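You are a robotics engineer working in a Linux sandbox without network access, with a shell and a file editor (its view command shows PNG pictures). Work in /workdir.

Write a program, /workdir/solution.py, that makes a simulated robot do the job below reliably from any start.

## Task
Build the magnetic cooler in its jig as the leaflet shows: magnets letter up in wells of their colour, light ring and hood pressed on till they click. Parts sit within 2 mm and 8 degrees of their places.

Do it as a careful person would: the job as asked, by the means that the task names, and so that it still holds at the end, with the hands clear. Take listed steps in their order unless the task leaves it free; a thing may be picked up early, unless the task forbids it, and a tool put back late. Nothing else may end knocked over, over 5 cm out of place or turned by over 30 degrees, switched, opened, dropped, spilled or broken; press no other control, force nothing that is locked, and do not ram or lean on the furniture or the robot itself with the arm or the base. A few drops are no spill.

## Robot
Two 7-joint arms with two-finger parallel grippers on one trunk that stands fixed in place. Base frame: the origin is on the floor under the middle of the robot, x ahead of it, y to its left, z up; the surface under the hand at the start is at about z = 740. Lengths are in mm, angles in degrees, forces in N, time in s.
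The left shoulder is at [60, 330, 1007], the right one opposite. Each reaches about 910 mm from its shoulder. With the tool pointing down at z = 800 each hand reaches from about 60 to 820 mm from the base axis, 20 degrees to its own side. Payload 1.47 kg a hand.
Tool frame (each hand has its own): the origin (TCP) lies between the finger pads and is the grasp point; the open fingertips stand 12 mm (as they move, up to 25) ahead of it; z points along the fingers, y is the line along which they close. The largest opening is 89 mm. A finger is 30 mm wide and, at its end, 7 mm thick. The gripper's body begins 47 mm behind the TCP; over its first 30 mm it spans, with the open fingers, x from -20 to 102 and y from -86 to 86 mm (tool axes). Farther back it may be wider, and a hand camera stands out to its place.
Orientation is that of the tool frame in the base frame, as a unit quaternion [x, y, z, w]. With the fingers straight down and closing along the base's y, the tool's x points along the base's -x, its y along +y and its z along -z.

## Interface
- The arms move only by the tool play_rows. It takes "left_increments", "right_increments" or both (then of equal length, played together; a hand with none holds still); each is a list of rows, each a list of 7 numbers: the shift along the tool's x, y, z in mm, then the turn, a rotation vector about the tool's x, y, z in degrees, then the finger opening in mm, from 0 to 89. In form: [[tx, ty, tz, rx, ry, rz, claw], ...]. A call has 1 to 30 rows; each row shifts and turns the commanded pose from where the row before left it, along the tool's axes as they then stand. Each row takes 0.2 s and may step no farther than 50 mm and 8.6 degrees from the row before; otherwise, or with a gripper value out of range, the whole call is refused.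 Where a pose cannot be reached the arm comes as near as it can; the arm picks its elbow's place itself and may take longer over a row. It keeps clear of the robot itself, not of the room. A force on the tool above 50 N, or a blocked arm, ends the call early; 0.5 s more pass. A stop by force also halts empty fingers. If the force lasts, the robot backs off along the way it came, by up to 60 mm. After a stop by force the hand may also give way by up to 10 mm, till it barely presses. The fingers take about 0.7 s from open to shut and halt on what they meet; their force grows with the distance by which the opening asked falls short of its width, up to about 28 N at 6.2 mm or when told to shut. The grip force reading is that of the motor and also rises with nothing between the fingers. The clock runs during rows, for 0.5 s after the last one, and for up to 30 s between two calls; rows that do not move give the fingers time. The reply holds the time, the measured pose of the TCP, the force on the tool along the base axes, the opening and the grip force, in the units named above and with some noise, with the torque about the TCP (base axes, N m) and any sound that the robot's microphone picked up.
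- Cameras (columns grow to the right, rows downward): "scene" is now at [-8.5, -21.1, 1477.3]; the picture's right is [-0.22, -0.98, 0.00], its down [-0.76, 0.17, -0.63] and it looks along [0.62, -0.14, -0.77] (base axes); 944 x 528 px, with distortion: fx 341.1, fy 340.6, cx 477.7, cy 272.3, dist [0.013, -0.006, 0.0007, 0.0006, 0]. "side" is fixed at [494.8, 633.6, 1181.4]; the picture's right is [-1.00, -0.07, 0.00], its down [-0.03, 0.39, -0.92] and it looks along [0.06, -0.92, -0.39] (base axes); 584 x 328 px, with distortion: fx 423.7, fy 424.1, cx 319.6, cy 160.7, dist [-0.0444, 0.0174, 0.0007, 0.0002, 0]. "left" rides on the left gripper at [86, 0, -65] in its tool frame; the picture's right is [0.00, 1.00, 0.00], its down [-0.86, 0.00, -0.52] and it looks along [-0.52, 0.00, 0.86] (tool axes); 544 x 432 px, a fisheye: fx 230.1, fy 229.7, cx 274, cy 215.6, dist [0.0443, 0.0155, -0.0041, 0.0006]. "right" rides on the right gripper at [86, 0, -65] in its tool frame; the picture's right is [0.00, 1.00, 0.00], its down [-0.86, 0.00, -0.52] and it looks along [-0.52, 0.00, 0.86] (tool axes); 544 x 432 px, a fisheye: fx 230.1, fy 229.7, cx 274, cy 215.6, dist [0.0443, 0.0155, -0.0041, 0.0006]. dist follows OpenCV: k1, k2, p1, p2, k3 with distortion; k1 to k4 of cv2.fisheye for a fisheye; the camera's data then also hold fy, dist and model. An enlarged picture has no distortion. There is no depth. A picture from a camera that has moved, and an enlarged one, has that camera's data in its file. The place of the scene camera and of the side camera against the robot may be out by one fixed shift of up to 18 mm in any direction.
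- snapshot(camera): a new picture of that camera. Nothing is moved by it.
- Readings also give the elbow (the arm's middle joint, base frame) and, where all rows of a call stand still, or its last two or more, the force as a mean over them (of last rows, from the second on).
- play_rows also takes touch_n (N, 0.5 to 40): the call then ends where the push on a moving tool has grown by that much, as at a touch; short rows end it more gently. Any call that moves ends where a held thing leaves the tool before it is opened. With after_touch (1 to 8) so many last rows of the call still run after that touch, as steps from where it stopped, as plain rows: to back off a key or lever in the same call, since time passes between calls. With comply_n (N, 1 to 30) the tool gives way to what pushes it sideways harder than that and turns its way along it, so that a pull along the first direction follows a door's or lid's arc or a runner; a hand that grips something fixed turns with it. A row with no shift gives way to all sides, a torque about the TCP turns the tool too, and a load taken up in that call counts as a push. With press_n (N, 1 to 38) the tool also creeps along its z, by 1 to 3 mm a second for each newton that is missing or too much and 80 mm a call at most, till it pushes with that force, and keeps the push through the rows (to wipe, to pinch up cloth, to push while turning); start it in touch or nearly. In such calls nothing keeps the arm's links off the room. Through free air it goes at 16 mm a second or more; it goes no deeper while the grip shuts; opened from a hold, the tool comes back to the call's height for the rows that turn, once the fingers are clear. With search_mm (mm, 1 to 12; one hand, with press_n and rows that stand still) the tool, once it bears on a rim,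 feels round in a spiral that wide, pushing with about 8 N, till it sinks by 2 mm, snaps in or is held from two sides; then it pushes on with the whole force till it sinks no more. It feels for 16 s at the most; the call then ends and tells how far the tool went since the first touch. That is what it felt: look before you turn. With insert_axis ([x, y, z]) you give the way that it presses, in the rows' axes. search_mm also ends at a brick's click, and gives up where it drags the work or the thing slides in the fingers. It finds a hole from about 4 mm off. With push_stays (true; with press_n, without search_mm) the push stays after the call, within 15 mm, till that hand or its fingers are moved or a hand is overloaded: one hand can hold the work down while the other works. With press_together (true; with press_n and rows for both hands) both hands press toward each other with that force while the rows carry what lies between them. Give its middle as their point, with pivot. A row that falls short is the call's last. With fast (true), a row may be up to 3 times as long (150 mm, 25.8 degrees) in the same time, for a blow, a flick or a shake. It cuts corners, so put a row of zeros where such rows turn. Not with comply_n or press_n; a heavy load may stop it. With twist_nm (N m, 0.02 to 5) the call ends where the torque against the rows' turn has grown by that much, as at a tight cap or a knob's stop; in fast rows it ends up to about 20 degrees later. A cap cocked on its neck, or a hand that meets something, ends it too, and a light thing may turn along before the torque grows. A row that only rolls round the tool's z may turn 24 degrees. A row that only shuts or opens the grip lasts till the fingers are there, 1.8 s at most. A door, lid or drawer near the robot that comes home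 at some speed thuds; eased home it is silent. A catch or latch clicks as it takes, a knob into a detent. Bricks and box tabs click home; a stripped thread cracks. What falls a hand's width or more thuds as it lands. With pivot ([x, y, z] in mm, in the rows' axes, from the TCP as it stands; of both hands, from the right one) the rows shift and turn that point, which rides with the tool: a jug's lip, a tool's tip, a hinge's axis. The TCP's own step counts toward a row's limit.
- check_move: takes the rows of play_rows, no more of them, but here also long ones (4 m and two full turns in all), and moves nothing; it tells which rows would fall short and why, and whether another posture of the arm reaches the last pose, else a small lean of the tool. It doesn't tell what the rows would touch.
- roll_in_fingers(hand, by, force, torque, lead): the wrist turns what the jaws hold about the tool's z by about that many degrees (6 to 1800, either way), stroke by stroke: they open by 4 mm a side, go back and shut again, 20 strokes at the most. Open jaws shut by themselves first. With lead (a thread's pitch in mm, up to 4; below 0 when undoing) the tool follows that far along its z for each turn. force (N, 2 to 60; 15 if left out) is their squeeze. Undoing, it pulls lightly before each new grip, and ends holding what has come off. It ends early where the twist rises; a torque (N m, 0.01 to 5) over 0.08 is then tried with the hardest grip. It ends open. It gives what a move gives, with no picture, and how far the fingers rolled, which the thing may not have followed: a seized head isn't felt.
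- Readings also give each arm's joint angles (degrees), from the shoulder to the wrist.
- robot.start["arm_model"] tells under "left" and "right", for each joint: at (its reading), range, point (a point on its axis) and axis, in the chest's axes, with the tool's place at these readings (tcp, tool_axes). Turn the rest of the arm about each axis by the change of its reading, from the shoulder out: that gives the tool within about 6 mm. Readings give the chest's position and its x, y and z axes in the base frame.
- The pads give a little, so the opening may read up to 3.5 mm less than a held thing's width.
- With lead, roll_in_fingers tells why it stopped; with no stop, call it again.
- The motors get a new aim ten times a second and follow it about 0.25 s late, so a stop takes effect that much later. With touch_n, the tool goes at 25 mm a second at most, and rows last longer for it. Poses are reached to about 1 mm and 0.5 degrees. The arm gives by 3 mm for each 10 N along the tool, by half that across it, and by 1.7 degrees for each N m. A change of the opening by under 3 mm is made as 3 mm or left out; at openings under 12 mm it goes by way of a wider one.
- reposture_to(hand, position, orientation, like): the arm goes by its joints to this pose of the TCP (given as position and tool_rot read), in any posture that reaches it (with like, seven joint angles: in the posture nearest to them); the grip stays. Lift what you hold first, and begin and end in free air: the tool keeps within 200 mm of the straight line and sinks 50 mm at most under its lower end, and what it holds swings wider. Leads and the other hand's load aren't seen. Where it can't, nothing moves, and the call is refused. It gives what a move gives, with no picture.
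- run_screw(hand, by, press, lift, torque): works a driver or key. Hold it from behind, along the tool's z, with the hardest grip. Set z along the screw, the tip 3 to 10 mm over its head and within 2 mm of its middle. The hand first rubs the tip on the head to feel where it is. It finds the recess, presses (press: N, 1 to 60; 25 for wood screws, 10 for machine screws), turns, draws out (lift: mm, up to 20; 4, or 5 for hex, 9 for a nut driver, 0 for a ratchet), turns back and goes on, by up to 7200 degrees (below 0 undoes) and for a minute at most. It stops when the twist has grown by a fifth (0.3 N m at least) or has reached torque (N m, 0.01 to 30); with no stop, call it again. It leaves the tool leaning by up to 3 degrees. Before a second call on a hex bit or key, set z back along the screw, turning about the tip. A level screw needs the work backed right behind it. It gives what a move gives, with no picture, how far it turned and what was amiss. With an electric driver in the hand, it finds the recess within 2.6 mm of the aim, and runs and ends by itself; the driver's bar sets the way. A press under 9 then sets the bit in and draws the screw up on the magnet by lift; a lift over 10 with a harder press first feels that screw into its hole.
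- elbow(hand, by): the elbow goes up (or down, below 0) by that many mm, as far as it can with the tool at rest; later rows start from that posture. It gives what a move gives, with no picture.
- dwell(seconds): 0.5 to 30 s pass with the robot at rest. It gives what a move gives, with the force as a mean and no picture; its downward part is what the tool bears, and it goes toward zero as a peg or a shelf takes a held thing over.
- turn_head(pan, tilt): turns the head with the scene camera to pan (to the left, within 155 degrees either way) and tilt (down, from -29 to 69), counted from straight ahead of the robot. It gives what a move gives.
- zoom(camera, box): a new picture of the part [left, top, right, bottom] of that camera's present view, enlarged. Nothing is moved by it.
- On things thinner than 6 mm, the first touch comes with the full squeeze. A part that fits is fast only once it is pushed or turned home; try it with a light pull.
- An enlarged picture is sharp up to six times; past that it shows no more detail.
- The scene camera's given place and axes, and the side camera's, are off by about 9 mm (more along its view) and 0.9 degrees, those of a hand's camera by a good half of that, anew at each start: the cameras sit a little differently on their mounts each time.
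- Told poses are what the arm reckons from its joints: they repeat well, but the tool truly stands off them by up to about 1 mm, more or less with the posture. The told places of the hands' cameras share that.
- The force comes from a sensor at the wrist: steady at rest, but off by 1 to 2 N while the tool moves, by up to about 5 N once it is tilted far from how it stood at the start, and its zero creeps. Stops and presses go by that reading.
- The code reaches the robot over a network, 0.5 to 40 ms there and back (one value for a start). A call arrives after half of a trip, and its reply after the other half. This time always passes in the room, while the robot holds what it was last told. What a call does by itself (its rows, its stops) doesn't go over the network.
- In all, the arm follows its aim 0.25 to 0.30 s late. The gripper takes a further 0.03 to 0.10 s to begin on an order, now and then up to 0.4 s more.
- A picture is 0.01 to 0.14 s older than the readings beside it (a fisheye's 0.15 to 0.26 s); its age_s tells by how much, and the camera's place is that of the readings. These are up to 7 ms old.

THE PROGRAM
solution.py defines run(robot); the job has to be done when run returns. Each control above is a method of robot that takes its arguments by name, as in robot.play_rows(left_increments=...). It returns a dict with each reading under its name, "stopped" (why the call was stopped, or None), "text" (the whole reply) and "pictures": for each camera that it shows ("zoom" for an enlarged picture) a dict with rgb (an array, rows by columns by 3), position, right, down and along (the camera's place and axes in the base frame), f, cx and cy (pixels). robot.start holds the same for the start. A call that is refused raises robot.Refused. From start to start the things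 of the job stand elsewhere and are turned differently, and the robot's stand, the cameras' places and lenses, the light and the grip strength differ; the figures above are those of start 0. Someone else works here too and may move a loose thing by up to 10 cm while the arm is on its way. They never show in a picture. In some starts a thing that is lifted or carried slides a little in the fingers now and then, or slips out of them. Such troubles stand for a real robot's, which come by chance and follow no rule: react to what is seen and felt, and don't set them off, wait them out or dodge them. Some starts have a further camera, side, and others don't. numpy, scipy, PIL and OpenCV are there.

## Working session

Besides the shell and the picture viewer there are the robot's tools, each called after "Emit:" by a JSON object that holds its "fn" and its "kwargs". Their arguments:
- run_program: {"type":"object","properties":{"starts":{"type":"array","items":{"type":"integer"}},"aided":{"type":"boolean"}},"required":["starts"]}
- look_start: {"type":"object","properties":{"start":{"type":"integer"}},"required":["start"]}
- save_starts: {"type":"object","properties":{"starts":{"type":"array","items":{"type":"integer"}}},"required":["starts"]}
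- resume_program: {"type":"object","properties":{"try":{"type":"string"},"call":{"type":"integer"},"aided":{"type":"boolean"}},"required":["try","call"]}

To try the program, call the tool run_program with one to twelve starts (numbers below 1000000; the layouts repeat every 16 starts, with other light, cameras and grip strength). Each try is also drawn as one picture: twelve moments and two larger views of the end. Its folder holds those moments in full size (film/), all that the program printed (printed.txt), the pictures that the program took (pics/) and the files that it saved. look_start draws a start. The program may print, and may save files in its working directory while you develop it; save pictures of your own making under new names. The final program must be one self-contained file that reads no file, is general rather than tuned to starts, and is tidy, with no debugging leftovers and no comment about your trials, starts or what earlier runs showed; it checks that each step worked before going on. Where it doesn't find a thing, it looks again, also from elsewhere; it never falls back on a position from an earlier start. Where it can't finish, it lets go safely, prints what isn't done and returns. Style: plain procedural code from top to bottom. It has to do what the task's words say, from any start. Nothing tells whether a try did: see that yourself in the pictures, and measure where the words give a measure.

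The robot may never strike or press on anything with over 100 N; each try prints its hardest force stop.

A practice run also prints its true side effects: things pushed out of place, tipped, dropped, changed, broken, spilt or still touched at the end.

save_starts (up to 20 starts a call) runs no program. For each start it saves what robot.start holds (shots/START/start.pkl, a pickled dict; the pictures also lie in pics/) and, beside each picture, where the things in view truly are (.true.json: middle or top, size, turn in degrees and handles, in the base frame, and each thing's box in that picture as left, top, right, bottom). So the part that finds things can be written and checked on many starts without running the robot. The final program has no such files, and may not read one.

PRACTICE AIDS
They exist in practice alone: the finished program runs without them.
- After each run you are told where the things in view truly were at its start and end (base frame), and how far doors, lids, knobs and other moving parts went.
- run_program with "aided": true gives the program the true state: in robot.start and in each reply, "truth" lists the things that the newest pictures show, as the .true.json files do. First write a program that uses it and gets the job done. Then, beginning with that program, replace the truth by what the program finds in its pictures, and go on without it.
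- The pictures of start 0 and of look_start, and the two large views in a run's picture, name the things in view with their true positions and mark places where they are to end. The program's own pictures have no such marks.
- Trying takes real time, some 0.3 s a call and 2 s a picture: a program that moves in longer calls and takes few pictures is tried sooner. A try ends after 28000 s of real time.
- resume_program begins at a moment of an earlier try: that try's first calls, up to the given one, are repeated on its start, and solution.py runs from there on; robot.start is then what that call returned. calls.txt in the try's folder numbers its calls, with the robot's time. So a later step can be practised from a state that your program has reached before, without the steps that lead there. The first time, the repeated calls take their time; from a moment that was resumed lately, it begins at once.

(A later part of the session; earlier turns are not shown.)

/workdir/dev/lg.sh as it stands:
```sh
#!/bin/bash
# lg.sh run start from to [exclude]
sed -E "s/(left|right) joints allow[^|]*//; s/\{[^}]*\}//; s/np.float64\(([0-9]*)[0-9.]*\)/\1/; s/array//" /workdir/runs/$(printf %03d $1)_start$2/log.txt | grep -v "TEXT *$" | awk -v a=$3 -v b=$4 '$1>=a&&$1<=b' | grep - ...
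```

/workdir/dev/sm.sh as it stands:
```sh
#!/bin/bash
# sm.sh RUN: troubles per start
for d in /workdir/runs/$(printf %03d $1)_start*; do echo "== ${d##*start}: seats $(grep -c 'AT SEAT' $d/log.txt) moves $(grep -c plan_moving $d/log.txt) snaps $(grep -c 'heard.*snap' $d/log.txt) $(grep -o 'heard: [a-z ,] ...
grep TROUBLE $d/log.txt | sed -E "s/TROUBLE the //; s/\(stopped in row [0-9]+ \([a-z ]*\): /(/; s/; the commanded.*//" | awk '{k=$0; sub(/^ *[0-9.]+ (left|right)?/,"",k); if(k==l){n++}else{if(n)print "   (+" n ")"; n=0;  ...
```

Emit:
{"fn": "run_program", "kwargs": {"starts": [55,57,54,64,66,67,72,76,78,79], "aided": true}}

```text
start 55: the program ran to its end; ended at 986 s after 770 calls; force stops 0; side effects: none; picture: runs/030_start55/film.png
truly, at the start (base frame, mm): disc magnet middle [544.0, 236.0, 757.0], turned 37.0 degrees; disc magnet middle [342.0, 217.0, 757.0], turned 18.0 degrees; disc magnet middle [527.0, 122.0, 757.0], turned 81.0 degrees; disc magnet middle [653.0, 208.0, 745.0], turned -144.0 degrees; disc magnet middle [638.0, -140.0, 757.0], turned -84.0 degrees; disc magnet middle [483.0, -117.0, 757.0], turned 6.0 degrees; copper block middle [425.0, 203.0, 758.0], turned -13.0 degrees; cooling tile middle [555.0, 150.0, 762.0], turned -90.0 degrees; heat sink middle [472.0, -187.0, 762.0], turned -133.0 degrees; ring fan middle [415.0, 44.0, 756.0], turned 1.0 degrees; light ring middle [371.0, -142.0, 758.0], turned 124.0 degrees; grille hood middle [389.0, -263.0, 766.0], turned 103.0 degrees; cooler shell middle [525.0, 20.0, 764.0], turned -90.0 degrees; cooler pallet middle [485.0, 20.0, 752.0], turned -90.0 degrees; cooler leaflet middle [808.0, -24.0, 873.0], turned -90.0 degrees; green-sealed box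 middle [598.0, 485.0, 807.0], turned -90.0 degrees
truly, at the end (base frame, mm): disc magnet middle [509.0, 30.0, 769.0], turned 21.0 degrees; disc magnet middle [542.0, 11.0, 769.0], turned 3.0 degrees; disc magnet middle [526.0, 2.0, 769.0], turned 61.0 degrees; disc magnet middle [509.0, 11.0, 769.0], turned -178.0 degrees; disc magnet middle [542.0, 30.0, 769.0], turned -70.0 degrees; disc magnet middle [526.0, 39.0, 769.0], turned 64.0 degrees; copper block middle [526.0, 20.0, 770.0], turned -1.0 degrees; cooling tile middle [526.0, 20.0, 776.0], turned -90.0 degrees; heat sink middle [526.0, 20.0, 786.0], turned 180.0 degrees; ring fan middle [525.0, 20.0, 793.0], turned -15.0 degrees; light ring middle [526.0, 20.0, 770.0], turned 153.0 degrees; grille hood middle [526.0, 20.0, 786.0], turned 150.0 degrees; green-sealed box middle [598.0, 485.0, 807.0], turned -90.0 degrees; red-sealed box middle [656.0, 483.0, 807.0], turned -90.0 degrees; blue-sealed box middle [714.0, 485.0, 807.0], turned -90.0 degrees; ribbed foam stand middle [685.0, 485.0, 757.0], turned -90.0 degrees
The cooler is built.

start 57: the program ran to its end; ended at 1106 s after 830 calls; force stops 0; side effects: none; picture: runs/030_start57/film.png
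truly, at the start (base frame, mm): disc magnet middle [568.0, 317.0, 757.0], turned 142.0 degrees; disc magnet middle [467.0, 7.0, 745.0], turned 10.0 degrees; disc magnet middle [682.0, 301.0, 757.0], turned -16.0 degrees; disc magnet middle [467.0, 143.0, 746.0], turned -90.0 degrees; disc magnet middle [777.0, 44.0, 757.0], turned 111.0 degrees; disc magnet middle [536.0, -145.0, 757.0], turned -27.0 degrees; copper block middle [603.0, 158.0, 759.0], turned 128.0 degrees; cooling tile middle [705.0, 150.0, 762.0], turned -90.0 degrees; heat sink middle [537.0, -303.0, 757.0], turned 37.0 degrees; ring fan middle [586.0, -23.0, 756.0], turned 119.0 degrees; light ring middle [558.0, 93.0, 758.0], turned -99.0 degrees; grille hood middle [710.0, -169.0, 766.0], turned 66.0 degrees; cooler pallet middle [635.0, 20.0, 752.0], turned -90.0 degrees; cooler shell middle [675.0, 20.0, 764.0], turned -90.0 degrees; green-sealed box middle [748.0, 485.0, 807.0], turned -90.0 degrees; red-sealed box middle [806.0, 483.0, 807.0], turned -90.0 degrees
truly, at the end (base frame, mm): disc magnet middle [660.0, 29.0, 769.0], turned 111.0 degrees; disc magnet middle [676.0, 39.0, 769.0], turned 41.0 degrees; disc magnet middle [676.0, 1.0, 769.0], turned -46.0 degrees; disc magnet middle [692.0, 10.0, 769.0], turned 143.0 degrees; disc magnet middle [693.0, 29.0, 769.0], turned -139.0 degrees; disc magnet middle [660.0, 11.0, 769.0], turned -26.0 degrees; copper block middle [676.0, 20.0, 770.0], turned 90.0 degrees; cooling tile middle [676.0, 20.0, 776.0], turned -89.0 degrees; heat sink middle [676.0, 20.0, 786.0], turned 1.0 degrees; ring fan middle [676.0, 20.0, 793.0], turned 135.0 degrees; light ring middle [676.0, 20.0, 770.0], turned -100.0 degrees; grille hood middle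 [676.0, 20.0, 786.0], turned 89.0 degrees; green-sealed box middle [748.0, 485.0, 807.0], turned -90.0 degrees; red-sealed box middle [806.0, 483.0, 807.0], turned -90.0 degrees
The cooler is built.

start 54: the program ran to its end; ended at 1230 s after 884 calls; force stops 0; side effects: none; picture: runs/030_start54/film.png
truly, at the start (base frame, mm): disc magnet middle [392.0, -5.0, 757.0], turned 124.0 degrees; disc magnet middle [364.0, 213.0, 757.0], turned 142.0 degrees; disc magnet middle [549.0, 174.0, 757.0], turned 71.0 degrees; disc magnet middle [420.0, 36.0, 757.0], turned -11.0 degrees; disc magnet middle [654.0, -58.0, 745.0], turned 22.0 degrees; disc magnet middle [331.0, 104.0, 757.0], turned -71.0 degrees; copper block middle [518.0, 57.0, 758.0], turned -141.0 degrees; cooling tile middle [555.0, 100.0, 762.0], turned -90.0 degrees; heat sink middle [464.0, -289.0, 762.0], turned -31.0 degrees; ring fan middle [379.0, -296.0, 756.0], turned 91.0 degrees; light ring middle [356.0, -111.0, 758.0], turned 121.0 degrees; grille hood middle [596.0, -272.0, 766.0], turned 99.0 degrees; cooler shell middle [525.0, -30.0, 764.0], turned -90.0 degrees; cooler pallet middle [485.0, -30.0, 752.0], turned -90.0 degrees; green-sealed box middle [598.0, 435.0, 807.0], turned -90.0 degrees; cooler leaflet middle [801.0, 7.0, 873.0], turned -96.0 degrees
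truly, at the end (base frame, mm): disc magnet middle [542.0, -20.0, 769.0], turned 94.0 degrees; disc magnet middle [510.0, -39.0, 769.0], turned 37.0 degrees; disc magnet middle [526.0, -49.0, 769.0], turned 56.0 degrees; disc magnet middle [526.0, -11.0, 769.0], turned 50.0 degrees; disc magnet middle [510.0, -20.0, 769.0], turned -22.0 degrees; disc magnet middle [543.0, -39.0, 769.0], turned 79.0 degrees; copper block middle [526.0, -29.0, 770.0], turned 180.0 degrees; cooling tile middle [526.0, -30.0, 776.0], turned -180.0 degrees; heat sink middle [527.0, -30.0, 786.0], turned -90.0 degrees; ring fan middle [527.0, -30.0, 793.0], turned 121.0 degrees; light ring middle [526.0, -29.0, 770.0], turned 136.0 degrees; grille hood middle [526.0, -29.0, 786.0], turned 149.0 degrees; green-sealed box middle [598.0, 435.0, 807.0], turned -90.0 degrees; red-sealed box middle [656.0, 433.0, 807.0], turned -90.0 degrees; blue-sealed box middle [714.0, 435.0, 807.0], turned -90.0 degrees; ribbed foam stand middle [685.0, 435.0, 757.0], turned -90.0 degrees
The cooler is built.

start 64: the program ran to its end; ended at 237 s after 240 calls; force stops 0; side effects: none; picture: runs/030_start64/film.png
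truly, at the start (base frame, mm): disc magnet middle [718.0, 15.0, 757.0], turned 57.0 degrees; disc magnet middle [571.0, -189.0, 757.0], turned -19.0 degrees; disc magnet middle [663.0, -263.0, 757.0], turned -176.0 degrees; disc magnet middle [568.0, 135.0, 746.0], turned 0.0 degrees; disc magnet middle [682.0, 45.0, 757.0], turned 138.0 degrees; disc magnet middle [526.0, -149.0, 757.0], turned -109.0 degrees; copper block middle [647.0, 138.0, 752.0], turned 143.0 degrees; cooling tile middle [655.0, -50.0, 762.0], turned -90.0 degrees; heat sink middle [680.0, -476.0, 762.0], turned -9.0 degrees; ring fan middle [722.0, -168.0, 756.0], turned 161.0 degrees; light ring middle [466.0, -120.0, 758.0], turned -14.0 degrees; grille hood middle [412.0, -288.0, 763.0], turned 150.0 degrees; cooler pallet middle [585.0, -180.0, 752.0], turned -90.0 degrees; cooler shell middle [625.0, -180.0, 764.0], turned -90.0 degrees; green-sealed box middle [698.0, 285.0, 807.0], turned -90.0 degrees; red-sealed box middle [756.0, 283.0, 807.0], turned -90.0 degrees
truly, at the end (base frame, mm): disc magnet middle [718.0, 15.0, 757.0], turned 57.0 degrees; disc magnet middle [571.0, -189.0, 757.0], turned -19.0 degrees; disc magnet middle [663.0, -263.0, 757.0], turned -176.0 degrees; disc magnet middle [568.0, 135.0, 746.0], turned 0.0 degrees; disc magnet middle [682.0, 45.0, 757.0], turned 138.0 degrees; disc magnet middle [526.0, -149.0, 757.0], turned -109.0 degrees; copper block middle [647.0, 138.0, 752.0], turned 143.0 degrees; cooling tile middle [655.0, -50.0, 762.0], turned -90.0 degrees; heat sink middle [680.0, -476.0, 762.0], turned -9.0 degrees; ring fan middle [722.0, -168.0, 756.0], turned 161.0 degrees; light ring middle [466.0, -120.0, 758.0], turned -14.0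 degrees; grille hood middle [412.0, -288.0, 763.0], turned 150.0 degrees; green-sealed box middle [698.0, 285.0, 807.0], turned -90.0 degrees; export carton back bottom flap middle [696.0, 535.0, 751.0], turned to 0.0 degrees (shut 90.0, open 0.0); export carton right bottom flap middle [700.0, 505.0, 744.0], turned to -0.0 degrees (shut 90.0, open 0.0); red-sealed box middle [756.0, 283.0, 807.0], turned -90.0 degrees
truly, parts that move: export carton back bottom flap turns from 90 (shut) to 0 (open) degrees: 0 at the start, 0 to 0 on the way, 0 at the end; export carton right bottom flap turns from 90 (shut) to 0 (open) degrees: -0 at the start, -0 to -0 on the way, -0 at the end
Not done: red magnet, red magnet, red magnet, blue magnet, blue magnet, blue magnet, copper block, cooling tile, light ring, heat sink, ring fan, grille hood.

start 66: the program ran to its end; ended at 1002 s after 759 calls; force stops 0; side effects: none; picture: runs/030_start66/film.png
truly, at the start (base frame, mm): disc magnet middle [546.0, 44.0, 757.0], turned 60.0 degrees; disc magnet middle [585.0, 215.0, 757.0], turned 63.0 degrees; disc magnet middle [385.0, -103.0, 757.0], turned 51.0 degrees; disc magnet middle [470.0, 169.0, 758.0], turned 92.0 degrees; disc magnet middle [367.0, -51.0, 757.0], turned -178.0 degrees; disc magnet middle [475.0, 267.0, 757.0], turned -163.0 degrees; copper block middle [551.0, 137.0, 758.0], turned -106.0 degrees; cooling tile middle [555.0, 100.0, 762.0], turned -90.0 degrees; heat sink middle [447.0, -300.0, 762.0], turned 178.0 degrees; ring fan middle [486.0, -169.0, 756.0], turned 48.0 degrees; light ring middle [357.0, -199.0, 758.0], turned -127.0 degrees; grille hood middle [548.0, -316.0, 766.0], turned 70.0 degrees;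 cooler shell middle [525.0, -30.0, 764.0], turned -90.0 degrees; cooler pallet middle [485.0, -30.0, 752.0], turned -90.0 degrees; green-sealed box middle [598.0, 435.0, 807.0], turned -90.0 degrees; red-sealed box middle [656.0, 433.0, 807.0], turned -90.0 degrees
truly, at the end (base frame, mm): disc magnet middle [542.0, -20.0, 769.0], turned 59.0 degrees; disc magnet middle [542.0, -39.0, 769.0], turned -164.0 degrees; disc magnet middle [510.0, -20.0, 769.0], turned 80.0 degrees; disc magnet middle [526.0, -11.0, 769.0], turned 140.0 degrees; disc magnet middle [526.0, -49.0, 769.0], turned -144.0 degrees; disc magnet middle [510.0, -39.0, 769.0], turned -164.0 degrees; copper block middle [526.0, -30.0, 770.0], turned 180.0 degrees; cooling tile middle [526.0, -30.0, 776.0], turned -90.0 degrees; heat sink middle [527.0, -30.0, 786.0], turned 180.0 degrees; ring fan middle [527.0, -30.0, 793.0], turned 62.0 degrees; light ring middle [526.0, -30.0, 770.0], turned -112.0 degrees; grille hood middle [526.0, -30.0, 786.0], turned 89.0 degrees; green-sealed box middle [598.0, 435.0, 807.0], turned -90.0 degrees; red-sealed box middle [656.0, 433.0, 807.0], turned -90.0 degrees; blue-sealed box middle [714.0, 435.0, 807.0], turned -90.0 degrees; ribbed foam stand middle [685.0, 435.0, 757.0], turned -90.0 degrees
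The cooler is built.

start 67: the program ran to its end; ended at 1098 s after 817 calls; force stops 0; side effects: none; picture: runs/030_start67/film.png
truly, at the start (base frame, mm): disc magnet middle [488.0, -145.0, 757.0], turned 117.0 degrees; disc magnet middle [584.0, 136.0, 757.0], turned 36.0 degrees; disc magnet middle [702.0, 15.0, 745.0], turned -67.0 degrees; disc magnet middle [541.0, -186.0, 757.0], turned 133.0 degrees; disc magnet middle [592.0, -60.0, 757.0], turned 49.0 degrees; disc magnet middle [639.0, 104.0, 757.0], turned 50.0 degrees; copper block middle [526.0, 23.0, 759.0], turned 84.0 degrees; cooling tile middle [605.0, 0.0, 762.0], turned -90.0 degrees; heat sink middle [665.0, -159.0, 762.0], turned 13.0 degrees; ring fan middle [663.0, -61.0, 756.0], turned -23.0 degrees; light ring middle [472.0, -214.0, 758.0], turned -5.0 degrees; grille hood middle [367.0, -258.0, 764.0], turned 75.0 degrees; cooler pallet middle [535.0, -130.0, 752.0], turned -90.0 degrees; cooler shell middle [575.0, -130.0, 764.0], turned -90.0 degrees; green-sealed box middle [648.0, 335.0, 807.0], turned -90.0 degrees; red-sealed box middle [706.0, 333.0, 807.0], turned -90.0 degrees
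truly, at the end (base frame, mm): disc magnet middle [593.0, -119.0, 769.0], turned 116.0 degrees; disc magnet middle [559.0, -139.0, 769.0], turned -179.0 degrees; disc magnet middle [576.0, -148.0, 769.0], turned -6.0 degrees; disc magnet middle [593.0, -138.0, 769.0], turned 69.0 degrees; disc magnet middle [559.0, -119.0, 769.0], turned 50.0 degrees; disc magnet middle [576.0, -110.0, 769.0], turned 63.0 degrees; copper block middle [576.0, -129.0, 770.0], turned 0.0 degrees; cooling tile middle [576.0, -129.0, 776.0], turned -90.0 degrees; heat sink middle [576.0, -129.0, 786.0], turned 0.0 degrees; ring fan middle [577.0, -129.0, 793.0], turned -23.0 degrees; light ring middle [576.0, -129.0, 770.0], turned -6.0 degrees; grille hood middle [576.0, -129.0, 786.0], turned 30.0 degrees; green-sealed box middle [648.0, 335.0, 807.0], turned -90.0 degrees; export carton right bottom flap middle [650.0, 555.0, 744.0], turned to -0.0 degrees (shut 90.0, open 0.0); red-sealed box middle [706.0, 333.0, 807.0], turned -90.0 degrees; export carton back bottom flap middle [646.0, 585.0, 751.0], turned to 0.0 degrees (shut 90.0, open 0.0)
truly, parts that move: export carton right bottom flap turns from 90 (shut) to 0 (open) degrees: -0 at the start, -0 to -0 on the way, -0 at the end; export carton back bottom flap turns from 90 (shut) to 0 (open) degrees: 0 at the start, 0 to 0 on the way, 0 at the end
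The cooler is built.

start 72: the program ran to its end; ended at 872 s after 667 calls; force stops 0; side effects: none; picture: runs/030_start72/film.png
truly, at the start (base frame, mm): disc magnet middle [403.0, 74.0, 757.0], turned -79.0 degrees; disc magnet middle [588.0, 85.0, 757.0], turned -147.0 degrees; disc magnet middle [649.0, -96.0, 757.0], turned -54.0 degrees; disc magnet middle [663.0, 24.0, 757.0], turned 128.0 degrees; disc magnet middle [652.0, -259.0, 757.0], turned -130.0 degrees; disc magnet middle [587.0, -187.0, 757.0], turned -51.0 degrees; copper block middle [486.0, -174.0, 758.0], turned -45.0 degrees; cooling tile middle [605.0, 0.0, 762.0], turned -90.0 degrees; heat sink middle [364.0, -119.0, 758.0], turned 18.0 degrees; ring fan middle [676.0, -417.0, 756.0], turned -43.0 degrees; light ring middle [470.0, 61.0, 759.0], turned 93.0 degrees; grille hood middle [566.0, -354.0, 766.0], turned -29.0 degrees; cooler shell middle [575.0, -130.0, 764.0], turned -90.0 degrees; cooler pallet middle [535.0, -130.0, 752.0], turned -90.0 degrees; green-sealed box middle [648.0, 335.0, 807.0], turned -90.0 degrees; red-sealed box middle [706.0, 333.0, 807.0], turned -90.0 degrees
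truly, at the end (base frame, mm): disc magnet middle [559.0, -120.0, 769.0], turned -128.0 degrees; disc magnet middle [576.0, -110.0, 769.0], turned 76.0 degrees; disc magnet middle [593.0, -120.0, 769.0], turned -54.0 degrees; disc magnet middle [560.0, -139.0, 769.0], turned 114.0 degrees; disc magnet middle [576.0, -148.0, 769.0], turned -131.0 degrees; copper block middle [576.0, -129.0, 770.0], turned 0.0 degrees; cooling tile middle [576.0, -129.0, 776.0], turned -90.0 degrees; heat sink middle [576.0, -129.0, 786.0], turned 0.0 degrees; ring fan middle [576.0, -129.0, 793.0], turned -14.0 degrees; light ring middle [576.0, -129.0, 770.0], turned 108.0 degrees; grille hood middle [576.0, -129.0, 786.0], turned -16.0 degrees; green-sealed box middle [648.0, 335.0, 807.0], turned -90.0 degrees; export carton right bottom flap middle [650.0, 555.0, 744.0], turned to -0.0 degrees (shut 90.0, open 0.0); red-sealed box middle [706.0, 333.0, 807.0], turned -90.0 degrees; export carton back bottom flap middle [646.0, 585.0, 751.0], turned to 0.0 degrees (shut 90.0, open 0.0); blue-sealed box middle [764.0, 335.0, 807.0], turned -90.0 degrees
truly, parts that move: export carton right bottom flap turns from 90 (shut) to 0 (open) degrees: -0 at the start, -0 to -0 on the way, -0 at the end; export carton back bottom flap turns from 90 (shut) to 0 (open) degrees: 0 at the start, 0 to 0 on the way, 0 at the end
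The cooler is built.

start 76: the program ran to its end; ended at 1215 s after 896 calls; force stops 0; side effects: none; picture: runs/030_start76/film.png
truly, at the start (base frame, mm): disc magnet middle [736.0, 68.0, 757.0], turned -32.0 degrees; disc magnet middle [430.0, 64.0, 757.0], turned 120.0 degrees; disc magnet middle [598.0, 10.0, 757.0], turned -94.0 degrees; disc magnet middle [574.0, -163.0, 757.0], turned -149.0 degrees; disc magnet middle [676.0, 149.0, 757.0], turned -45.0 degrees; disc magnet middle [466.0, 41.0, 757.0], turned 71.0 degrees; copper block middle [605.0, 77.0, 758.0], turned -174.0 degrees; cooling tile middle [655.0, 0.0, 762.0], turned -90.0 degrees; heat sink middle [505.0, -186.0, 762.0], turned 154.0 degrees; ring fan middle [728.0, -146.0, 756.0], turned 9.0 degrees; light ring middle [663.0, -324.0, 758.0], turned 94.0 degrees; grille hood middle [724.0, -53.0, 766.0], turned -179.0 degrees; cooler shell middle [625.0, -130.0, 764.0], turned -90.0 degrees; cooler pallet middle [585.0, -130.0, 752.0], turned -90.0 degrees; green-sealed box middle [698.0, 335.0, 807.0], turned -90.0 degrees; cooler leaflet middle [912.0, -94.0, 873.0], turned -92.0 degrees
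truly, at the end (base frame, mm): disc magnet middle [626.0, -149.0, 769.0], turned 9.0 degrees; disc magnet middle [626.0, -111.0, 769.0], turned -38.0 degrees; disc magnet middle [643.0, -121.0, 769.0], turned -115.0 degrees; disc magnet middle [642.0, -140.0, 769.0], turned -172.0 degrees; disc magnet middle [610.0, -120.0, 769.0], turned -93.0 degrees; disc magnet middle [609.0, -138.0, 769.0], turned 34.0 degrees; copper block middle [626.0, -130.0, 770.0], turned 179.0 degrees; cooling tile middle [626.0, -130.0, 776.0], turned -91.0 degrees; heat sink middle [626.0, -130.0, 786.0], turned 90.0 degrees; ring fan middle [626.0, -130.0, 793.0], turned 7.0 degrees; light ring middle [626.0, -130.0, 770.0], turned 153.0 degrees; grille hood middle [626.0, -130.0, 786.0], turned 149.0 degrees; green-sealed box middle [698.0, 335.0, 807.0], turned -90.0 degrees; export carton right bottom flap middle [700.0, 555.0, 744.0], turned to -0.0 degrees (shut 90.0, open 0.0); export carton back bottom flap middle [696.0, 585.0, 751.0], turned to 0.0 degrees (shut 90.0, open 0.0); red-sealed box middle [756.0, 333.0, 807.0], turned -90.0 degrees
truly, parts that move: export carton right bottom flap turns from 90 (shut) to 0 (open) degrees: -0 at the start, -0 to -0 on the way, -0 at the end; export carton back bottom flap turns from 90 (shut) to 0 (open) degrees: 0 at the start, 0 to 0 on the way, 0 at the end
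The cooler is built.

start 78: the program ran to its end; ended at 1091 s after 834 calls; force stops 0; side effects: none; picture: runs/030_start78/film.png
truly, at the start (base frame, mm): disc magnet middle [298.0, 78.0, 745.0], turned -127.0 degrees; disc magnet middle [613.0, 130.0, 757.0], turned -79.0 degrees; disc magnet middle [340.0, 155.0, 757.0], turned 62.0 degrees; disc magnet middle [382.0, -156.0, 757.0], turned 144.0 degrees; disc magnet middle [359.0, 32.0, 757.0], turned -61.0 degrees; disc magnet middle [370.0, 223.0, 757.0], turned 62.0 degrees; copper block middle [438.0, -60.0, 758.0], turned 164.0 degrees; cooling tile middle [555.0, 50.0, 762.0], turned -90.0 degrees; heat sink middle [599.0, -325.0, 762.0], turned -145.0 degrees; ring fan middle [328.0, -268.0, 756.0], turned -32.0 degrees; light ring middle [501.0, -388.0, 758.0], turned 54.0 degrees; grille hood middle [591.0, -170.0, 766.0], turned -127.0 degrees; cooler shell middle [525.0, -80.0, 764.0], turned -90.0 degrees; cooler pallet middle [485.0, -80.0, 752.0], turned -90.0 degrees; cooler leaflet middle [808.0, -176.0, 873.0], turned -101.0 degrees
truly, at the end (base frame, mm): disc magnet middle [543.0, -70.0, 769.0], turned -166.0 degrees; disc magnet middle [543.0, -89.0, 769.0], turned 62.0 degrees; disc magnet middle [510.0, -70.0, 769.0], turned 33.0 degrees; disc magnet middle [526.0, -61.0, 769.0], turned 115.0 degrees; disc magnet middle [526.0, -99.0, 769.0], turned -93.0 degrees; disc magnet middle [510.0, -89.0, 769.0], turned -58.0 degrees; copper block middle [526.0, -79.0, 770.0], turned 180.0 degrees; cooling tile middle [526.0, -79.0, 776.0], turned -90.0 degrees; heat sink middle [527.0, -80.0, 786.0], turned 180.0 degrees; ring fan middle [527.0,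 -80.0, 793.0], turned -18.0 degrees; light ring middle [526.0, -80.0, 770.0], turned 83.0 degrees; grille hood middle [526.0, -80.0, 786.0], turned -90.0 degrees; green-sealed box middle [598.0, 385.0, 807.0], turned -90.0 degrees; red-sealed box middle [656.0, 383.0, 807.0], turned -90.0 degrees; blue-sealed box middle [714.0, 385.0, 807.0], turned -90.0 degrees; export carton right bottom flap middle [600.0, 605.0, 744.0], turned to -0.0 degrees (shut 90.0, open 0.0)
truly, parts that move: export carton right bottom flap turns from 90 (shut) to 0 (open) degrees: -0 at the start, -0 to -0 on the way, -0 at the end
The cooler is built.

start 79: the program ran to its end; ended at 1279 s after 942 calls; force stops 0; side effects: none; picture: runs/030_start79/film.png
truly, at the start (base frame, mm): disc magnet middle [409.0, -156.0, 757.0], turned -10.0 degrees; disc magnet middle [640.0, 105.0, 757.0], turned -60.0 degrees; disc magnet middle [589.0, 162.0, 757.0], turned 158.0 degrees; disc magnet middle [601.0, 108.0, 757.0], turned -177.0 degrees; disc magnet middle [430.0, -305.0, 757.0], turned -128.0 degrees; disc magnet middle [598.0, -46.0, 757.0], turned 0.0 degrees; copper block middle [706.0, -133.0, 750.0], turned 27.0 degrees; cooling tile middle [605.0, 0.0, 762.0], turned -90.0 degrees; heat sink middle [368.0, -221.0, 760.0], turned 16.0 degrees; ring fan middle [537.0, 15.0, 757.0], turned -170.0 degrees; light ring middle [431.0, -68.0, 758.0], turned 120.0 degrees; grille hood middle [465.0, -231.0, 766.0], turned 76.0 degrees; green-sealed box middle [648.0, 335.0, 807.0], turned -90.0 degrees; cooler pallet middle [535.0, -130.0, 752.0], turned -90.0 degrees; cooler shell middle [575.0, -130.0, 764.0], turned -90.0 degrees; red-sealed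 box middle [706.0, 333.0, 807.0], turned -90.0 degrees
truly, at the end (base frame, mm): disc magnet middle [592.0, -120.0, 769.0], turned -26.0 degrees; disc magnet middle [575.0, -110.0, 769.0], turned 81.0 degrees; disc magnet middle [559.0, -120.0, 769.0], turned 3.0 degrees; disc magnet middle [559.0, -139.0, 769.0], turned 151.0 degrees; disc magnet middle [576.0, -149.0, 769.0], turned -129.0 degrees; disc magnet middle [593.0, -139.0, 769.0], turned -47.0 degrees; copper block middle [576.0, -129.0, 770.0], turned 90.0 degrees; cooling tile middle [576.0, -129.0, 776.0], turned -90.0 degrees; heat sink middle [576.0, -129.0, 786.0], turned 90.0 degrees; ring fan middle [576.0, -129.0, 793.0], turned 175.0 degrees; light ring middle [576.0, -129.0, 770.0], turned 135.0 degrees; grille hood middle [576.0, -129.0, 786.0], turned 92.0 degrees; green-sealed box middle [648.0, 335.0, 807.0], turned -90.0 degrees; export carton right bottom flap middle [650.0, 555.0, 744.0], turned to -0.0 degrees (shut 90.0, open 0.0); red-sealed box middle [706.0, 333.0, 807.0], turned -90.0 degrees; export carton back bottom flap middle [646.0, 585.0, 751.0], turned to 0.0 degrees (shut 90.0, open 0.0)
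truly, parts that move: export carton right bottom flap turns from 90 (shut) to 0 (open) degrees: -0 at the start, -0 to -0 on the way, -0 at the end; export carton back bottom flap turns from 90 (shut) to 0 (open) degrees: 0 at the start, 0 to 0 on the way, 0 at the end
The cooler is built.
```

```bash
cd /workdir && bash dev/sm.sh 30; for s in 55 57 54 64 66 67 72 76 78 79; do echo "== $s"; bash dev/lg.sh 30 $s 0 3000 | grep "insert ring fan\|insert grille\|AT SEAT ring fan\|AT SEAT grille\|AT SEAT heat\|AT SEAT light" | cut -c1-120 ; done
```

```text
== 54: seats 20 moves 0 snaps 2 
== 55: seats 15 moves 0 snaps 2 
== 57: seats 15 moves 2 snaps 2 
== 64: seats 0 moves 0 snaps 0 
   4.8 pallet can't be found
   (+19)
== 66: seats 16 moves 0 snaps 2 
== 67: seats 15 moves 0 snaps 2 
 511.2 blue magnet is no longer there
 537.5 blue magnet wasn't where it was last seen
== 72: seats 14 moves 0 snaps 2 
== 76: seats 16 moves 0 snaps 2 
 200.2 red magnet has slid in the fingers
   (+1)
 746.0 right arm didn't get to its goal (the held thing left the tool
== 78: seats 14 moves 2 snaps 2 
 363.7 blue magnet wasn't where it was last seen
== 79: seats 16 moves 1 snaps 2 
 253.8 red magnet has slid in the fingers
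 523.7 blue magnet has slid in the fingers
   (+1)
 901.8 light ring wasn't where it was last seen
== 55
 698.9 AT SEAT light ring [0.02 -0.14 1.61 0.01 0.04 1. ] 0
 726.7 AT SEAT light ring [-0.22 -0.06 0.44 0.01 0.04 1.99] 1
 848.7 AT SEAT heat sink [0.55 -0.31 -0.43 0.01 0.04 0.78] 0
 893.5 insert ring fan 0 [0.02 0.64 -0.81 -0.09 0.2 0.15] T[526.0, 20.0, 792.0] T0 Y-15.0 [788.0, 797.0]
 900.4 AT SEAT ring fan [0.07 0.02 -0.49 0.01 0.04 0.07] 0
 942.6 insert grille hood 0 [0.09 0.67 0.75 -0.1 0.23 -0.04] T[526.0, 19.0, 786.0] T0 Y180.0 [775.0, 796.0]
 950.5 AT SEAT grille hood [0.02 0.27 0.94 0.01 0.04 0.35] 0
 980.3 AT SEAT grille hood [0.09 0.28 -0.2 0.01 0.04 3.02] 1
== 57
 754.7 AT SEAT light ring [-0.13 -0.15 2.15 0.03 -0.07 0.47] 0
 784.2 AT SEAT light ring [0. 0.16 0.35 0.03 -0.07 2.28] 1
 942.6 AT SEAT heat sink [0.59 -0.33 -0.6 0.02 -0.07 -0.38] 0
 988.1 insert ring fan 0 [0.28 -0.97 -0.48 -0.05 -0.04 0.01] T[675.0, 19.0, 792.0] T0 Y133.0 [788.0, 797.0]
 995.9 AT SEAT ring fan [-0.44 -1.15 -0.38 0.02 -0.07 -0.14] 0
1042.5 insert grille hood 0 [0.33 -0.12 1.31 0.18 -0.1 0.05] T[676.0, 20.0, 787.0] T0 Y89.0 [773.0, 802.0]
1056.1 AT SEAT grille hood [-0.66 -1.01 1.18 0.02 -0.07 -0.99] 0
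1100.3 AT SEAT grille hood [-0.48 -1.16 -0.33 0.03 -0.07 -2.05] 1
== 54
 923.5 AT SEAT light ring [0.21 -0.18 1.83 0.05 0.04 0.16] 0
 951.1 AT SEAT light ring [-0.1 -0.09 0.61 0.05 0.04 1.6 ] 1
1100.0 AT SEAT heat sink [0.37 -0.4 -0.43 0.05 0.04 -0.29] 0
1141.5 insert ring fan 0 [0.62 0.35 -0.52 0.01 -0.12 -0.06] T[527.0, -31.0, 792.0] T0 Y120.0 [788.0, 797.0]
1148.2 AT SEAT ring fan [0.9 -0.5 -0.31 0.05 0.04 0.56] 0
1186.4 insert grille hood 0 [-0.35 0.75 1.27 0. 0.02 -0.1 ] T[526.0, -30.0, 787.0] T0 Y149.0 [773.0, 802.0]
1194.5 AT SEAT grille hood [-0.09 0.67 1.69 0.05 0.04 -2.01] 0
1225.0 AT SEAT grille hood [-0.09 0.34 0.19 0.05 0.04 -0.65] 1
== 64
== 66
 740.9 AT SEAT light ring [-0.2 0.4 2. -0. -0.08 0.97] 0
 776.9 AT SEAT light ring [-0. 0.05 0.83 -0. -0.08 2.31] 1
 842.3 AT SEAT heat sink [0.93 -0.74 -1.09 -0.01 -0.08 0.77] 0
 910.3 insert ring fan 0 [0.3 -0.22 0.3 -0.14 -0.11 0.1 ] T[527.0, -30.0, 792.0] T0 Y62.0 [788.0, 796.0]
 916.8 AT SEAT ring fan [0.7 0.02 -0.61 -0. -0.08 1.69] 0
 957.8 insert grille hood 0 [-0.03 0.02 1.24 -0.17 0.07 0.09] T[527.0, -30.0, 786.0] T0 Y-180.0 [775.0, 796.0]
 966.0 AT SEAT grille hood [0.03 0.3 1.13 -0. -0.08 -0.71] 0
 995.6 AT SEAT grille hood [-0.14 0.21 0.06 -0.01 -0.08 -0.86] 1
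== 67
 850.5 AT SEAT light ring [0.45 -0.2 1.32 0.02 -0.03 0.34] 0
 883.7 AT SEAT light ring [0.1 -0.33 0.04 0.02 -0.03 1.17] 1
 959.2 AT SEAT heat sink [0.6 0.19 -0.45 0.02 -0.03 0.54] 0
 998.6 insert ring fan 0 [0.37 0.3 -0.65 0.12 -0.14 -0.02] T[577.0, -129.0, 792.0] T0 Y-23.0 [788.0, 797.0]
1005.3 AT SEAT ring fan [0.8 0.11 -0.41 0.02 -0.03 0.66] 0
1053.5 insert grille hood 0 [-0.89 0.06 0.82 0.17 0.05 0.09] T[576.0, -129.0, 787.0] T0 Y30.0 [773.0, 802.0]
1061.3 AT SEAT grille hood [0.01 0.13 1.03 0.02 -0.03 0.34] 0
1092.1 AT SEAT grille hood [-0.23 0.05 0.1 0.02 -0.03 -1.22] 1
== 72
 628.7 AT SEAT light ring [0.36 0.17 0.98 0.02 -0.01 0.95] 0
 668.2 AT SEAT light ring [-0.05 0.32 0. 0.02 -0.01 2.24] 1
 729.6 AT SEAT heat sink [-0.55 -0.43 -0.45 0.02 -0.01 0.55] 0
 771.6 insert ring fan 0 [0.32 -0.06 -0.32 0.09 -0.16 0.07] T[574.0, -130.0, 792.0] T0 Y-14.0 [788.0, 797.0]
 778.1 AT SEAT ring fan [-0.59 -0.41 -0.31 0.02 -0.01 0.57] 0
 822.0 insert grille hood 0 [0.28 0.1 1.05 -0.19 0.04 -0.2 ] T[575.0, -130.0, 787.0] T0 Y-16.0 [773.0, 802.0]
 829.9 AT SEAT grille hood [-0.29 -0.15 0.99 0.03 -0. 15.44] 0
 863.8 AT SEAT grille hood [-0.36 -0.18 -0.4 0.03 -0. 12.9 ] 1
== 76
 799.1 AT SEAT light ring [-0.42 0.25 1.17 0.01 0.03 1.07] 0
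 851.9 AT SEAT light ring [-15.18 3.27 6.72 -2.98 -12.72 1.09] 0
 889.9 AT SEAT light ring [-0.4 0.12 1.18 0.01 0.03 2.14] 0
 936.6 AT SEAT light ring [-0.04 0.03 0.42 0.01 0.03 2.77] 1
1076.8 AT SEAT heat sink [0.56 -0.47 -0.44 0.01 0.03 0.09] 0
1117.6 insert ring fan 0 [0.61 -0.19 -0.47 -0.16 0.18 0.15] T[626.0, -131.0, 792.0] T0 Y6.0 [788.0, 797.0]
1125.2 AT SEAT ring fan [0.64 -0.8 -0.29 0.01 0.03 0.97] 0
1169.5 insert grille hood 0 [0.49 0.71 0.87 -0.03 -0.17 -0.03] T[626.0, -130.0, 787.0] T0 Y149.0 [773.0, 802.0]
1177.9 AT SEAT grille hood [0.28 -0.24 1.12 0.01 0.03 2.25] 0
1210.0 AT SEAT grille hood [0.06 0.02 -0.28 0.01 0.03 0.7 ] 1
== 78
 807.2 AT SEAT light ring [0.4 -0.25 1.3 0.01 0.01 1.89] 0
 840.9 AT SEAT light ring [-0.01 -0.19 0.24 0.01 0.01 2.72] 1
 956.6 AT SEAT heat sink [-0.48 -0.13 -0.44 0.01 0.01 0.25] 0
1003.2 insert ring fan 0 [0.2 0.61 -0.25 -0.12 -0.18 0.05] T[527.0, -80.0, 792.0] T0 Y-17.0 [788.0, 797.0]
1010.0 AT SEAT ring fan [0.92 0.19 -0.29 0.01 0.01 0.16] 0
1047.2 insert grille hood 0 [-0.69 -0.42 1.16 0.08 -0.03 -0.2 ] T[526.0, -80.0, 787.0] T0 Y-90.0 [773.0, 802.0]
1055.6 AT SEAT grille hood [-0.02 -0.12 1.16 0.01 0.01 -2.23] 0
1085.2 AT SEAT grille hood [-0.11 0.25 0.03 0.01 0.01 -2.82] 1
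== 79
 963.5 AT SEAT light ring [0.16 -0.13 1.27 0.07 0.03 2.47] 0
 994.8 AT SEAT light ring [-0.04 -0.27 -0.11 0.07 0.03 3.51] 1
1146.4 AT SEAT heat sink [0.68 0.05 -0.64 0.07 0.03 -0.58] 0
1186.0 insert ring fan 0 [-0.14 0.85 -0.52 -0.04 0.09 -0.08] T[576.0, -129.0, 792.0] T0 Y176.0 [788.0, 797.0]
1192.2 AT SEAT ring fan [0.27 0.34 -0.38 0.07 0.03 -0.02] 0
1234.6 insert grille hood 0 [-0.24 0.39 1.1 0.05 0.04 0.2 ] T[576.0, -129.0, 787.0] T0 Y92.0 [773.0, 802.0]
1242.8 AT SEAT grille hood [0.07 0.09 1.27 0.07 0.03 0.51] 0
1273.3 AT SEAT grille hood [-0.15 0.13 0.1 0.07 0.03 -0.79] 1
```

```bash
cd /workdir && head -8 runs/030_start64/log.txt; ls runs/030_start64/pics | head -4; grep -h "pallet" runs/02[789]*/log.txt runs/030*/log.txt | awk '$1<10' | awk '{print $3,$4}' | sort -n | uniq -c | head -50 | tr '\n' ';'; echo; bash dev/lg.sh 30 72 0 600 | grep "insert\|AT SEAT\|fitted" | tail -24 | cut -c1-140; bash dev/lg.sh 30 76 740 940 "steady" | cut -c1-150
```

```text
   4.8 pallet 0.01 0.02 [ 383.2  -173.32  752.  ] -8.54
   4.8 pallet 0.01 0.3 [216.04 -26.4  752.  ] -2.22
   4.8 pallet 0.01 0.28 [264.26 -50.52 752.  ] 0.45
   4.8 pallet 0.01 0.05 [ 393.34 -168.84  752.  ] -16.22
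   4.8 pallet 0.01 0.01 [232.53 580.15 752.  ] -28.45
   4.8 TROUBLE the pallet can't be found
  16.7 pallet 0.01 0.04 [ 402.08 -168.63  752.  ] -16.16
  16.7 pallet 0.01 0.26 [267.22 -19.31 752.  ] 0.8
000_left.json
000_left.png
000_right.json
000_right.png
      1 the pallet;      1 0.01 0.01;      1 0.01 0.02;      1 0.01 0.05;      1 0.01 0.28;      1 0.01 0.3;      1 0.05 0.4;      1 0.06 0.43;      2 0.06 0.44;      1 0.06 0.45;      1 0.06 0.52;      1 0.06 0.57;      1 0.06 0.58;      2 0.06 0.59;      4 0.06 0.65;      1 0.06 0.66;      1 0.07 0.46;      2 0.07 0.47;      1 0.07 0.49;      2 0.07 0.53;      1 0.07 0.55;      3 0.07 0.56;      1 0.07 0.57;      2 0.07 0.58;      1 0.07 0.6;      2 0.07 0.61;      1 0.07 0.62;      2 0.07 0.66;      1 0.07 0.69;      2 0.07 0.7;
 461.4 insert blue magnet 0 [0.44 0.17 0.19 0.08 0.2 0.08] T[576.0, -110.0, 769.0] T1 Y77.0 [764.0, 774.0]
 468.8 AT SEAT blue magnet [-0.28 0.29 0.35 0.03 -0.01 0.36] 0
 468.8 fitted red magnet 0.57 [0.02 -0.56 0.87] 0.74
 468.8 fitted red magnet 0.59 [0.2 -0.23 0.89] 0.45
 468.8 fitted red magnet 0.61 [0.1 -0.17 0.92] 0.61
 468.8 fitted blue magnet 0.57 [0.01 -0.59 0.74] 1.49
 468.8 fitted blue magnet 0.65 [-0.42 -0.24 0.81] 0.35
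 530.4 insert copper block 0 [0.07 -1.25 2.58 -0.14 -0.06 -0.1 ] T[575.0, -130.0, 772.0] T0 Y0.0 [766.0, 778.0]
 537.0 AT SEAT copper block [-0. -0.03 0.4 0.03 -0.01 -0.17] 0
 537.0 fitted red magnet 0.58 [0.03 -0.49 0.3 ] 0.85
 537.0 fitted red magnet 0.6 [-0.42 0.08 0.34] 0.22
 537.0 fitted red magnet 0.58 [0.5 -0.04 0.32] 0.49
 537.0 fitted blue magnet 0.59 [-0.01 -0.39 0.18] 0.96
 537.0 fitted blue magnet 0.62 [-0.18 0.52 -0.08] 0.42
 537.0 fitted blue magnet 0.62 [-0.17 -0.14 0.34] 0.59
 570.1 insert cooling tile 0 [-0.21 0.46 0.74 0.06 -0.06 -0.03] T[575.0, -130.0, 777.0] T1 Y-90.0 [775.0, 779.0]
 578.1 AT SEAT cooling tile [-0.21 0.35 -0.13 0.02 -0.01 -0.02] 0
 578.1 fitted red magnet 0.59 [0.06 -0.52 0.4 ] 0.96
 578.1 fitted red magnet 0.59 [-0.44 0.07 0.43] 0.26
 578.1 fitted red magnet 0.58 [0.5 -0.1 0.42] 0.39
 578.1 fitted blue magnet 0.58 [-0.04 -0.3 0.01] 1.09
 578.1 fitted blue magnet 0.62 [-0.16 0.51 0.05] 0.21
 578.1 fitted blue magnet 0.63 [-0.21 -0.11 0.38] 0.41
 578.1 fitted copper block 0.61 [0.1 0.06 0.33] 1.04
 741.1 closed 58.9 16.6 [0.1 0.4 1.4]
 746.0 TEXT stopped in row 10 (right hand): the held thing left the tool; the commanded pose is now the measured one
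 746.0 TROUBLE the right arm didn't get to its goal (stopped in row 10 (right hand): the held thing left the tool; the commanded pose is now the measu
 752.7 inspect right light ring [23.96 -0.29 0.07 0.69] [609.42 -88.52 769.93] 23.96 T[609.0, -88.0, 770.0] T24 Y130.0 [749.0, 791.0]
 761.4 pick right light ring 0.71 [-0.06 -0.07 -0.07 -0.02 0.01 -0.06] [-0. 0. 17.13] (83, ([-22.64, -7.75, 0. ]))
 766.7 closed 60.1 16.1 [-0.2 -0.3 2.8]
 773.8 held 0.67 [0.9 -0.84 0.49 0.31 0.01 0.02] 60.1
 773.8 assembly 0.5 [0.11 0.8 0.43 -0.11]
 783.8 bear [624.37 -128.44 793.92] [0. -0.1 0. ] 60.1
 785.0 bear [624.57 -128.44 792.62] [0.1 -0.1 0.1] 60.1
 786.2 bear [624.17 -128.44 791.92] [0.2 0.1 0.2] 60.1
 787.4 bear [624.37 -128.54 790.52] [0.1 0. 0.1] 60.1
 788.5 bear [624.57 -128.34 789.32] [0.1 -0.1 1.9] 60.1
 789.5 bear [624.47 -128.34 789.32] [0.3 0.1 2.3] 60.1
 790.5 bear [624.47 -128.34 789.32] [0. 0. 2.9] 60.1
 791.5 bear [624.67 -128.34 789.22] [-0.5 -0.2 4.4] 60.1
 791.5 feel_in [1.53 1.43] True 1.43 [-0.5 -0.2 4.4] 60.1
 791.5 insert light ring 0 [0.21 0.43 1.43 0.05 0.07 0.05] T[625.0, -129.0, 770.0] T0 Y180.0 [764.0, 775.0]
 799.1 inspect right light ring [0.08 0.65 0.65] [624.67 -128.78 771.6 ] 0.0 T[624.0, -129.0, 771.0] T0 Y124.0 [765.0, 777.0]
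 799.1 assembly 0.45 [-0.12 0.88 0.76 0.19]
 799.1 AT SEAT light ring [-0.42 0.25 1.17 0.01 0.03 1.07] 0
 809.2 TEXT stopped in row 2 (right hand): the held thing left the tool; the commanded pose is now the measured one
 810.5 bear [627.27 -128.84 799.72] [-1.2 -0.3 2.7] 49.3
 812.0 bear [627.27 -128.84 799.52] [-0.9 0.2 5.4] 49.6
 813.3 bear [627.57 -129.04 799.22] [-2.2 -0.2 8.3] 49.6
 815.5 bear [628.47 -129.34 799.92] [1. -0.3 11.2] 48.0
 816.4 TEXT stopped in row 2 (right hand): the held thing left the tool; the commanded pose is now the measured one
 816.4 bear [627.87 -128.94 798.72] [-0.8 -0.8 4.8] 49.9
 818.7 bear [628.77 -130.74 795.92] [3.5 -2.2 2.7] 49.9
 820.8 bear [627.87 -129.74 796.62] [0.8 -3.3 7.5] 45.3
 822.4 bear [626.07 -129.14 794.52] [-0.4 -1.9 7.2] 50.8
 824.0 bear [626.17 -129.04 794.22] [-2.5 -2.5 9.5] 51.1
 825.4 bear [627.57 -129.44 795.32] [-3.9 -3.1 15.3] 47.1
 827.0 bear [627.27 -129.34 795.12] [-2.8 -3.1 16.4] 48.0
 828.6 bear [626.97 -128.94 794.72] [-3. -3.3 18.6] 48.7
 830.2 bear [626.77 -128.94 794.32] [-4.1 -2.7 21.4] 49.6
 832.3 bear [626.17 -129.24 786.92] [0.4 -0.6 12.8] 54.9
 834.1 bear [625.97 -129.44 787.12] [1.7 0.1 8.9] 54.2
 835.9 bear [626.37 -129.74 788.42] [2.2 -1.1 6.5] 53.3
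 837.3 bear [626.57 -130.04 789.02] [0.5 -0.6 5.3] 52.4
 838.5 bear [626.87 -130.14 789.62] [0.8 -1.4 4.7] 51.5
 839.7 bear [626.87 -129.94 789.72] [0.8 -2.3 4.3] 51.5
 840.7 bear [626.87 -129.84 790.02] [1.5 -2.2 3.1] 51.1
 842.1 pressed [2.41 -0.97 -4.23] [0. -1.2 6.5]
 851.9 inspect right light ring [13.09 -0.14 0.64] [609.95 -125.86 776.48] 13.09 T[609.0, -126.0, 776.0] T13 Y126.0 [761.0, 792.0]
 851.9 assembly 0.43 [-0.08 0.78 0.08 -0.32]
 851.9 AT SEAT light ring [-15.18 3.27 6.72 -2.98 -12.72 1.09] 0
 858.0 pick right light ring 0.64 [-0.02 0.49 0.17 0.13 -0.01 0.27] [-0. 0. 17.13] (56, ([-2.87, -12.77, 0. ]))
 862.5 closed 60.1 16.3 [0.1 0.2 1.5]
 869.6 held 0.67 [0.8 -0.83 0.1 0. 0.38 0. ] 60.1
 869.6 assembly 0.45 [-0.27 0.87 0.29 -0.1 ]
 875.4 bear [623.87 -129.04 793.42] [-0.1 -0.1 -0.1] 60.1
 876.6 bear [623.87 -128.94 791.32] [-0.1 -0.1 0. ] 60.1
 877.8 bear [623.87 -129.14 790.32] [0. -0.1 -0.1] 60.1
 879.0 bear [623.97 -129.14 789.22] [-0.1 0. 0. ] 60.1
 880.2 bear [624.17 -129.04 788.82] [0.1 0. 1.1] 60.1
 881.4 bear [624.17 -129.04 788.82] [-0.1 0. 2.4] 60.1
 882.3 bear [624.47 -128.94 788.72] [-0.6 -0.1 4. ] 60.1
 882.3 feel_in [1.51 1.51] True 1.51 [-0.6 -0.1 4. ] 60.1
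 882.3 insert light ring 0 [0.47 -0.17 1.51 0.08 -0.06 0.09] T[624.0, -129.0, 770.0] T0 Y179.0 [764.0, 775.0]
 889.9 inspect right light ring [0.12 0.65 0.65] [624.49 -129.4 771.54] 0.0 T[624.0, -129.0, 771.0] T0 Y153.0 [765.0, 777.0]
 889.9 assembly 0.42 [-0.31 0.39 0.69 -0.33]
 889.9 AT SEAT light ring [-0.4 0.12 1.18 0.01 0.03 2.14] 0
 899.2 bear [624.97 -129.14 796.22] [-0.7 -0.3 2.8] 55.5
 900.6 bear [625.17 -129.24 796.12] [-0.6 0.2 5.3] 56.1
 902.2 bear [625.17 -129.14 796.02] [-0.6 -0.7 7.9] 56.1
 903.8 bear [625.27 -129.04 796.02] [-0.5 -0.1 10.1] 56.1
 905.3 bear [625.27 -129.14 795.72] [-0.2 0.5 11.9] 56.1
 906.9 bear [625.37 -128.94 795.12] [0.5 -0.2 13.2] 55.5
 908.5 bear [625.37 -128.94 794.92] [-0.2 0.2 15.8] 55.5
 910.1 bear [625.17 -128.94 794.82] [0. 0.1 18.4] 55.5
 911.7 bear [624.97 -129.24 794.72] [0.5 0.7 20.7] 55.5
 913.1 bear [624.87 -129.44 794.62] [-0.6 0.3 23.5] 55.5
 914.5 bear [625.17 -129.14 794.42] [-1. -0.9 26.3] 55.5
 916.1 TEXT heard: snap
 916.1 bear [625.07 -129.14 793.92] [3.1 0.7 25.4] 55.5
 920.1 pressed [0.19 -0.65 0.14] [-0.5 1.8 2.2]
 936.6 inspect left light ring [0.15 0.59 0.59] [624.75 -130.52 770.5 ] 0.0 T[624.0, -130.0, 770.0] T0 Y179.0 [764.0, 775.0]
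 936.6 assembly 0.41 [-0.41 -0.64 0.41 -0.06]
 936.6 AT SEAT light ring [-0.04 0.03 0.42 0.01 0.03 2.77] 1
```

```bash
cd /workdir && ls runs/030_start64/pics | head -12; rm -f /tmp/a.png; cp runs/030_start64/pics/$(ls runs/030_start64/pics | grep "zoom.*png" | head -1) /tmp/a.png
```

```text
000_left.json
000_left.png
000_right.json
000_right.png
000_scene.json
000_scene.png
000_side.json
000_side.png
005_zoom.json
005_zoom.png
007_zoom.json
007_zoom.png
```

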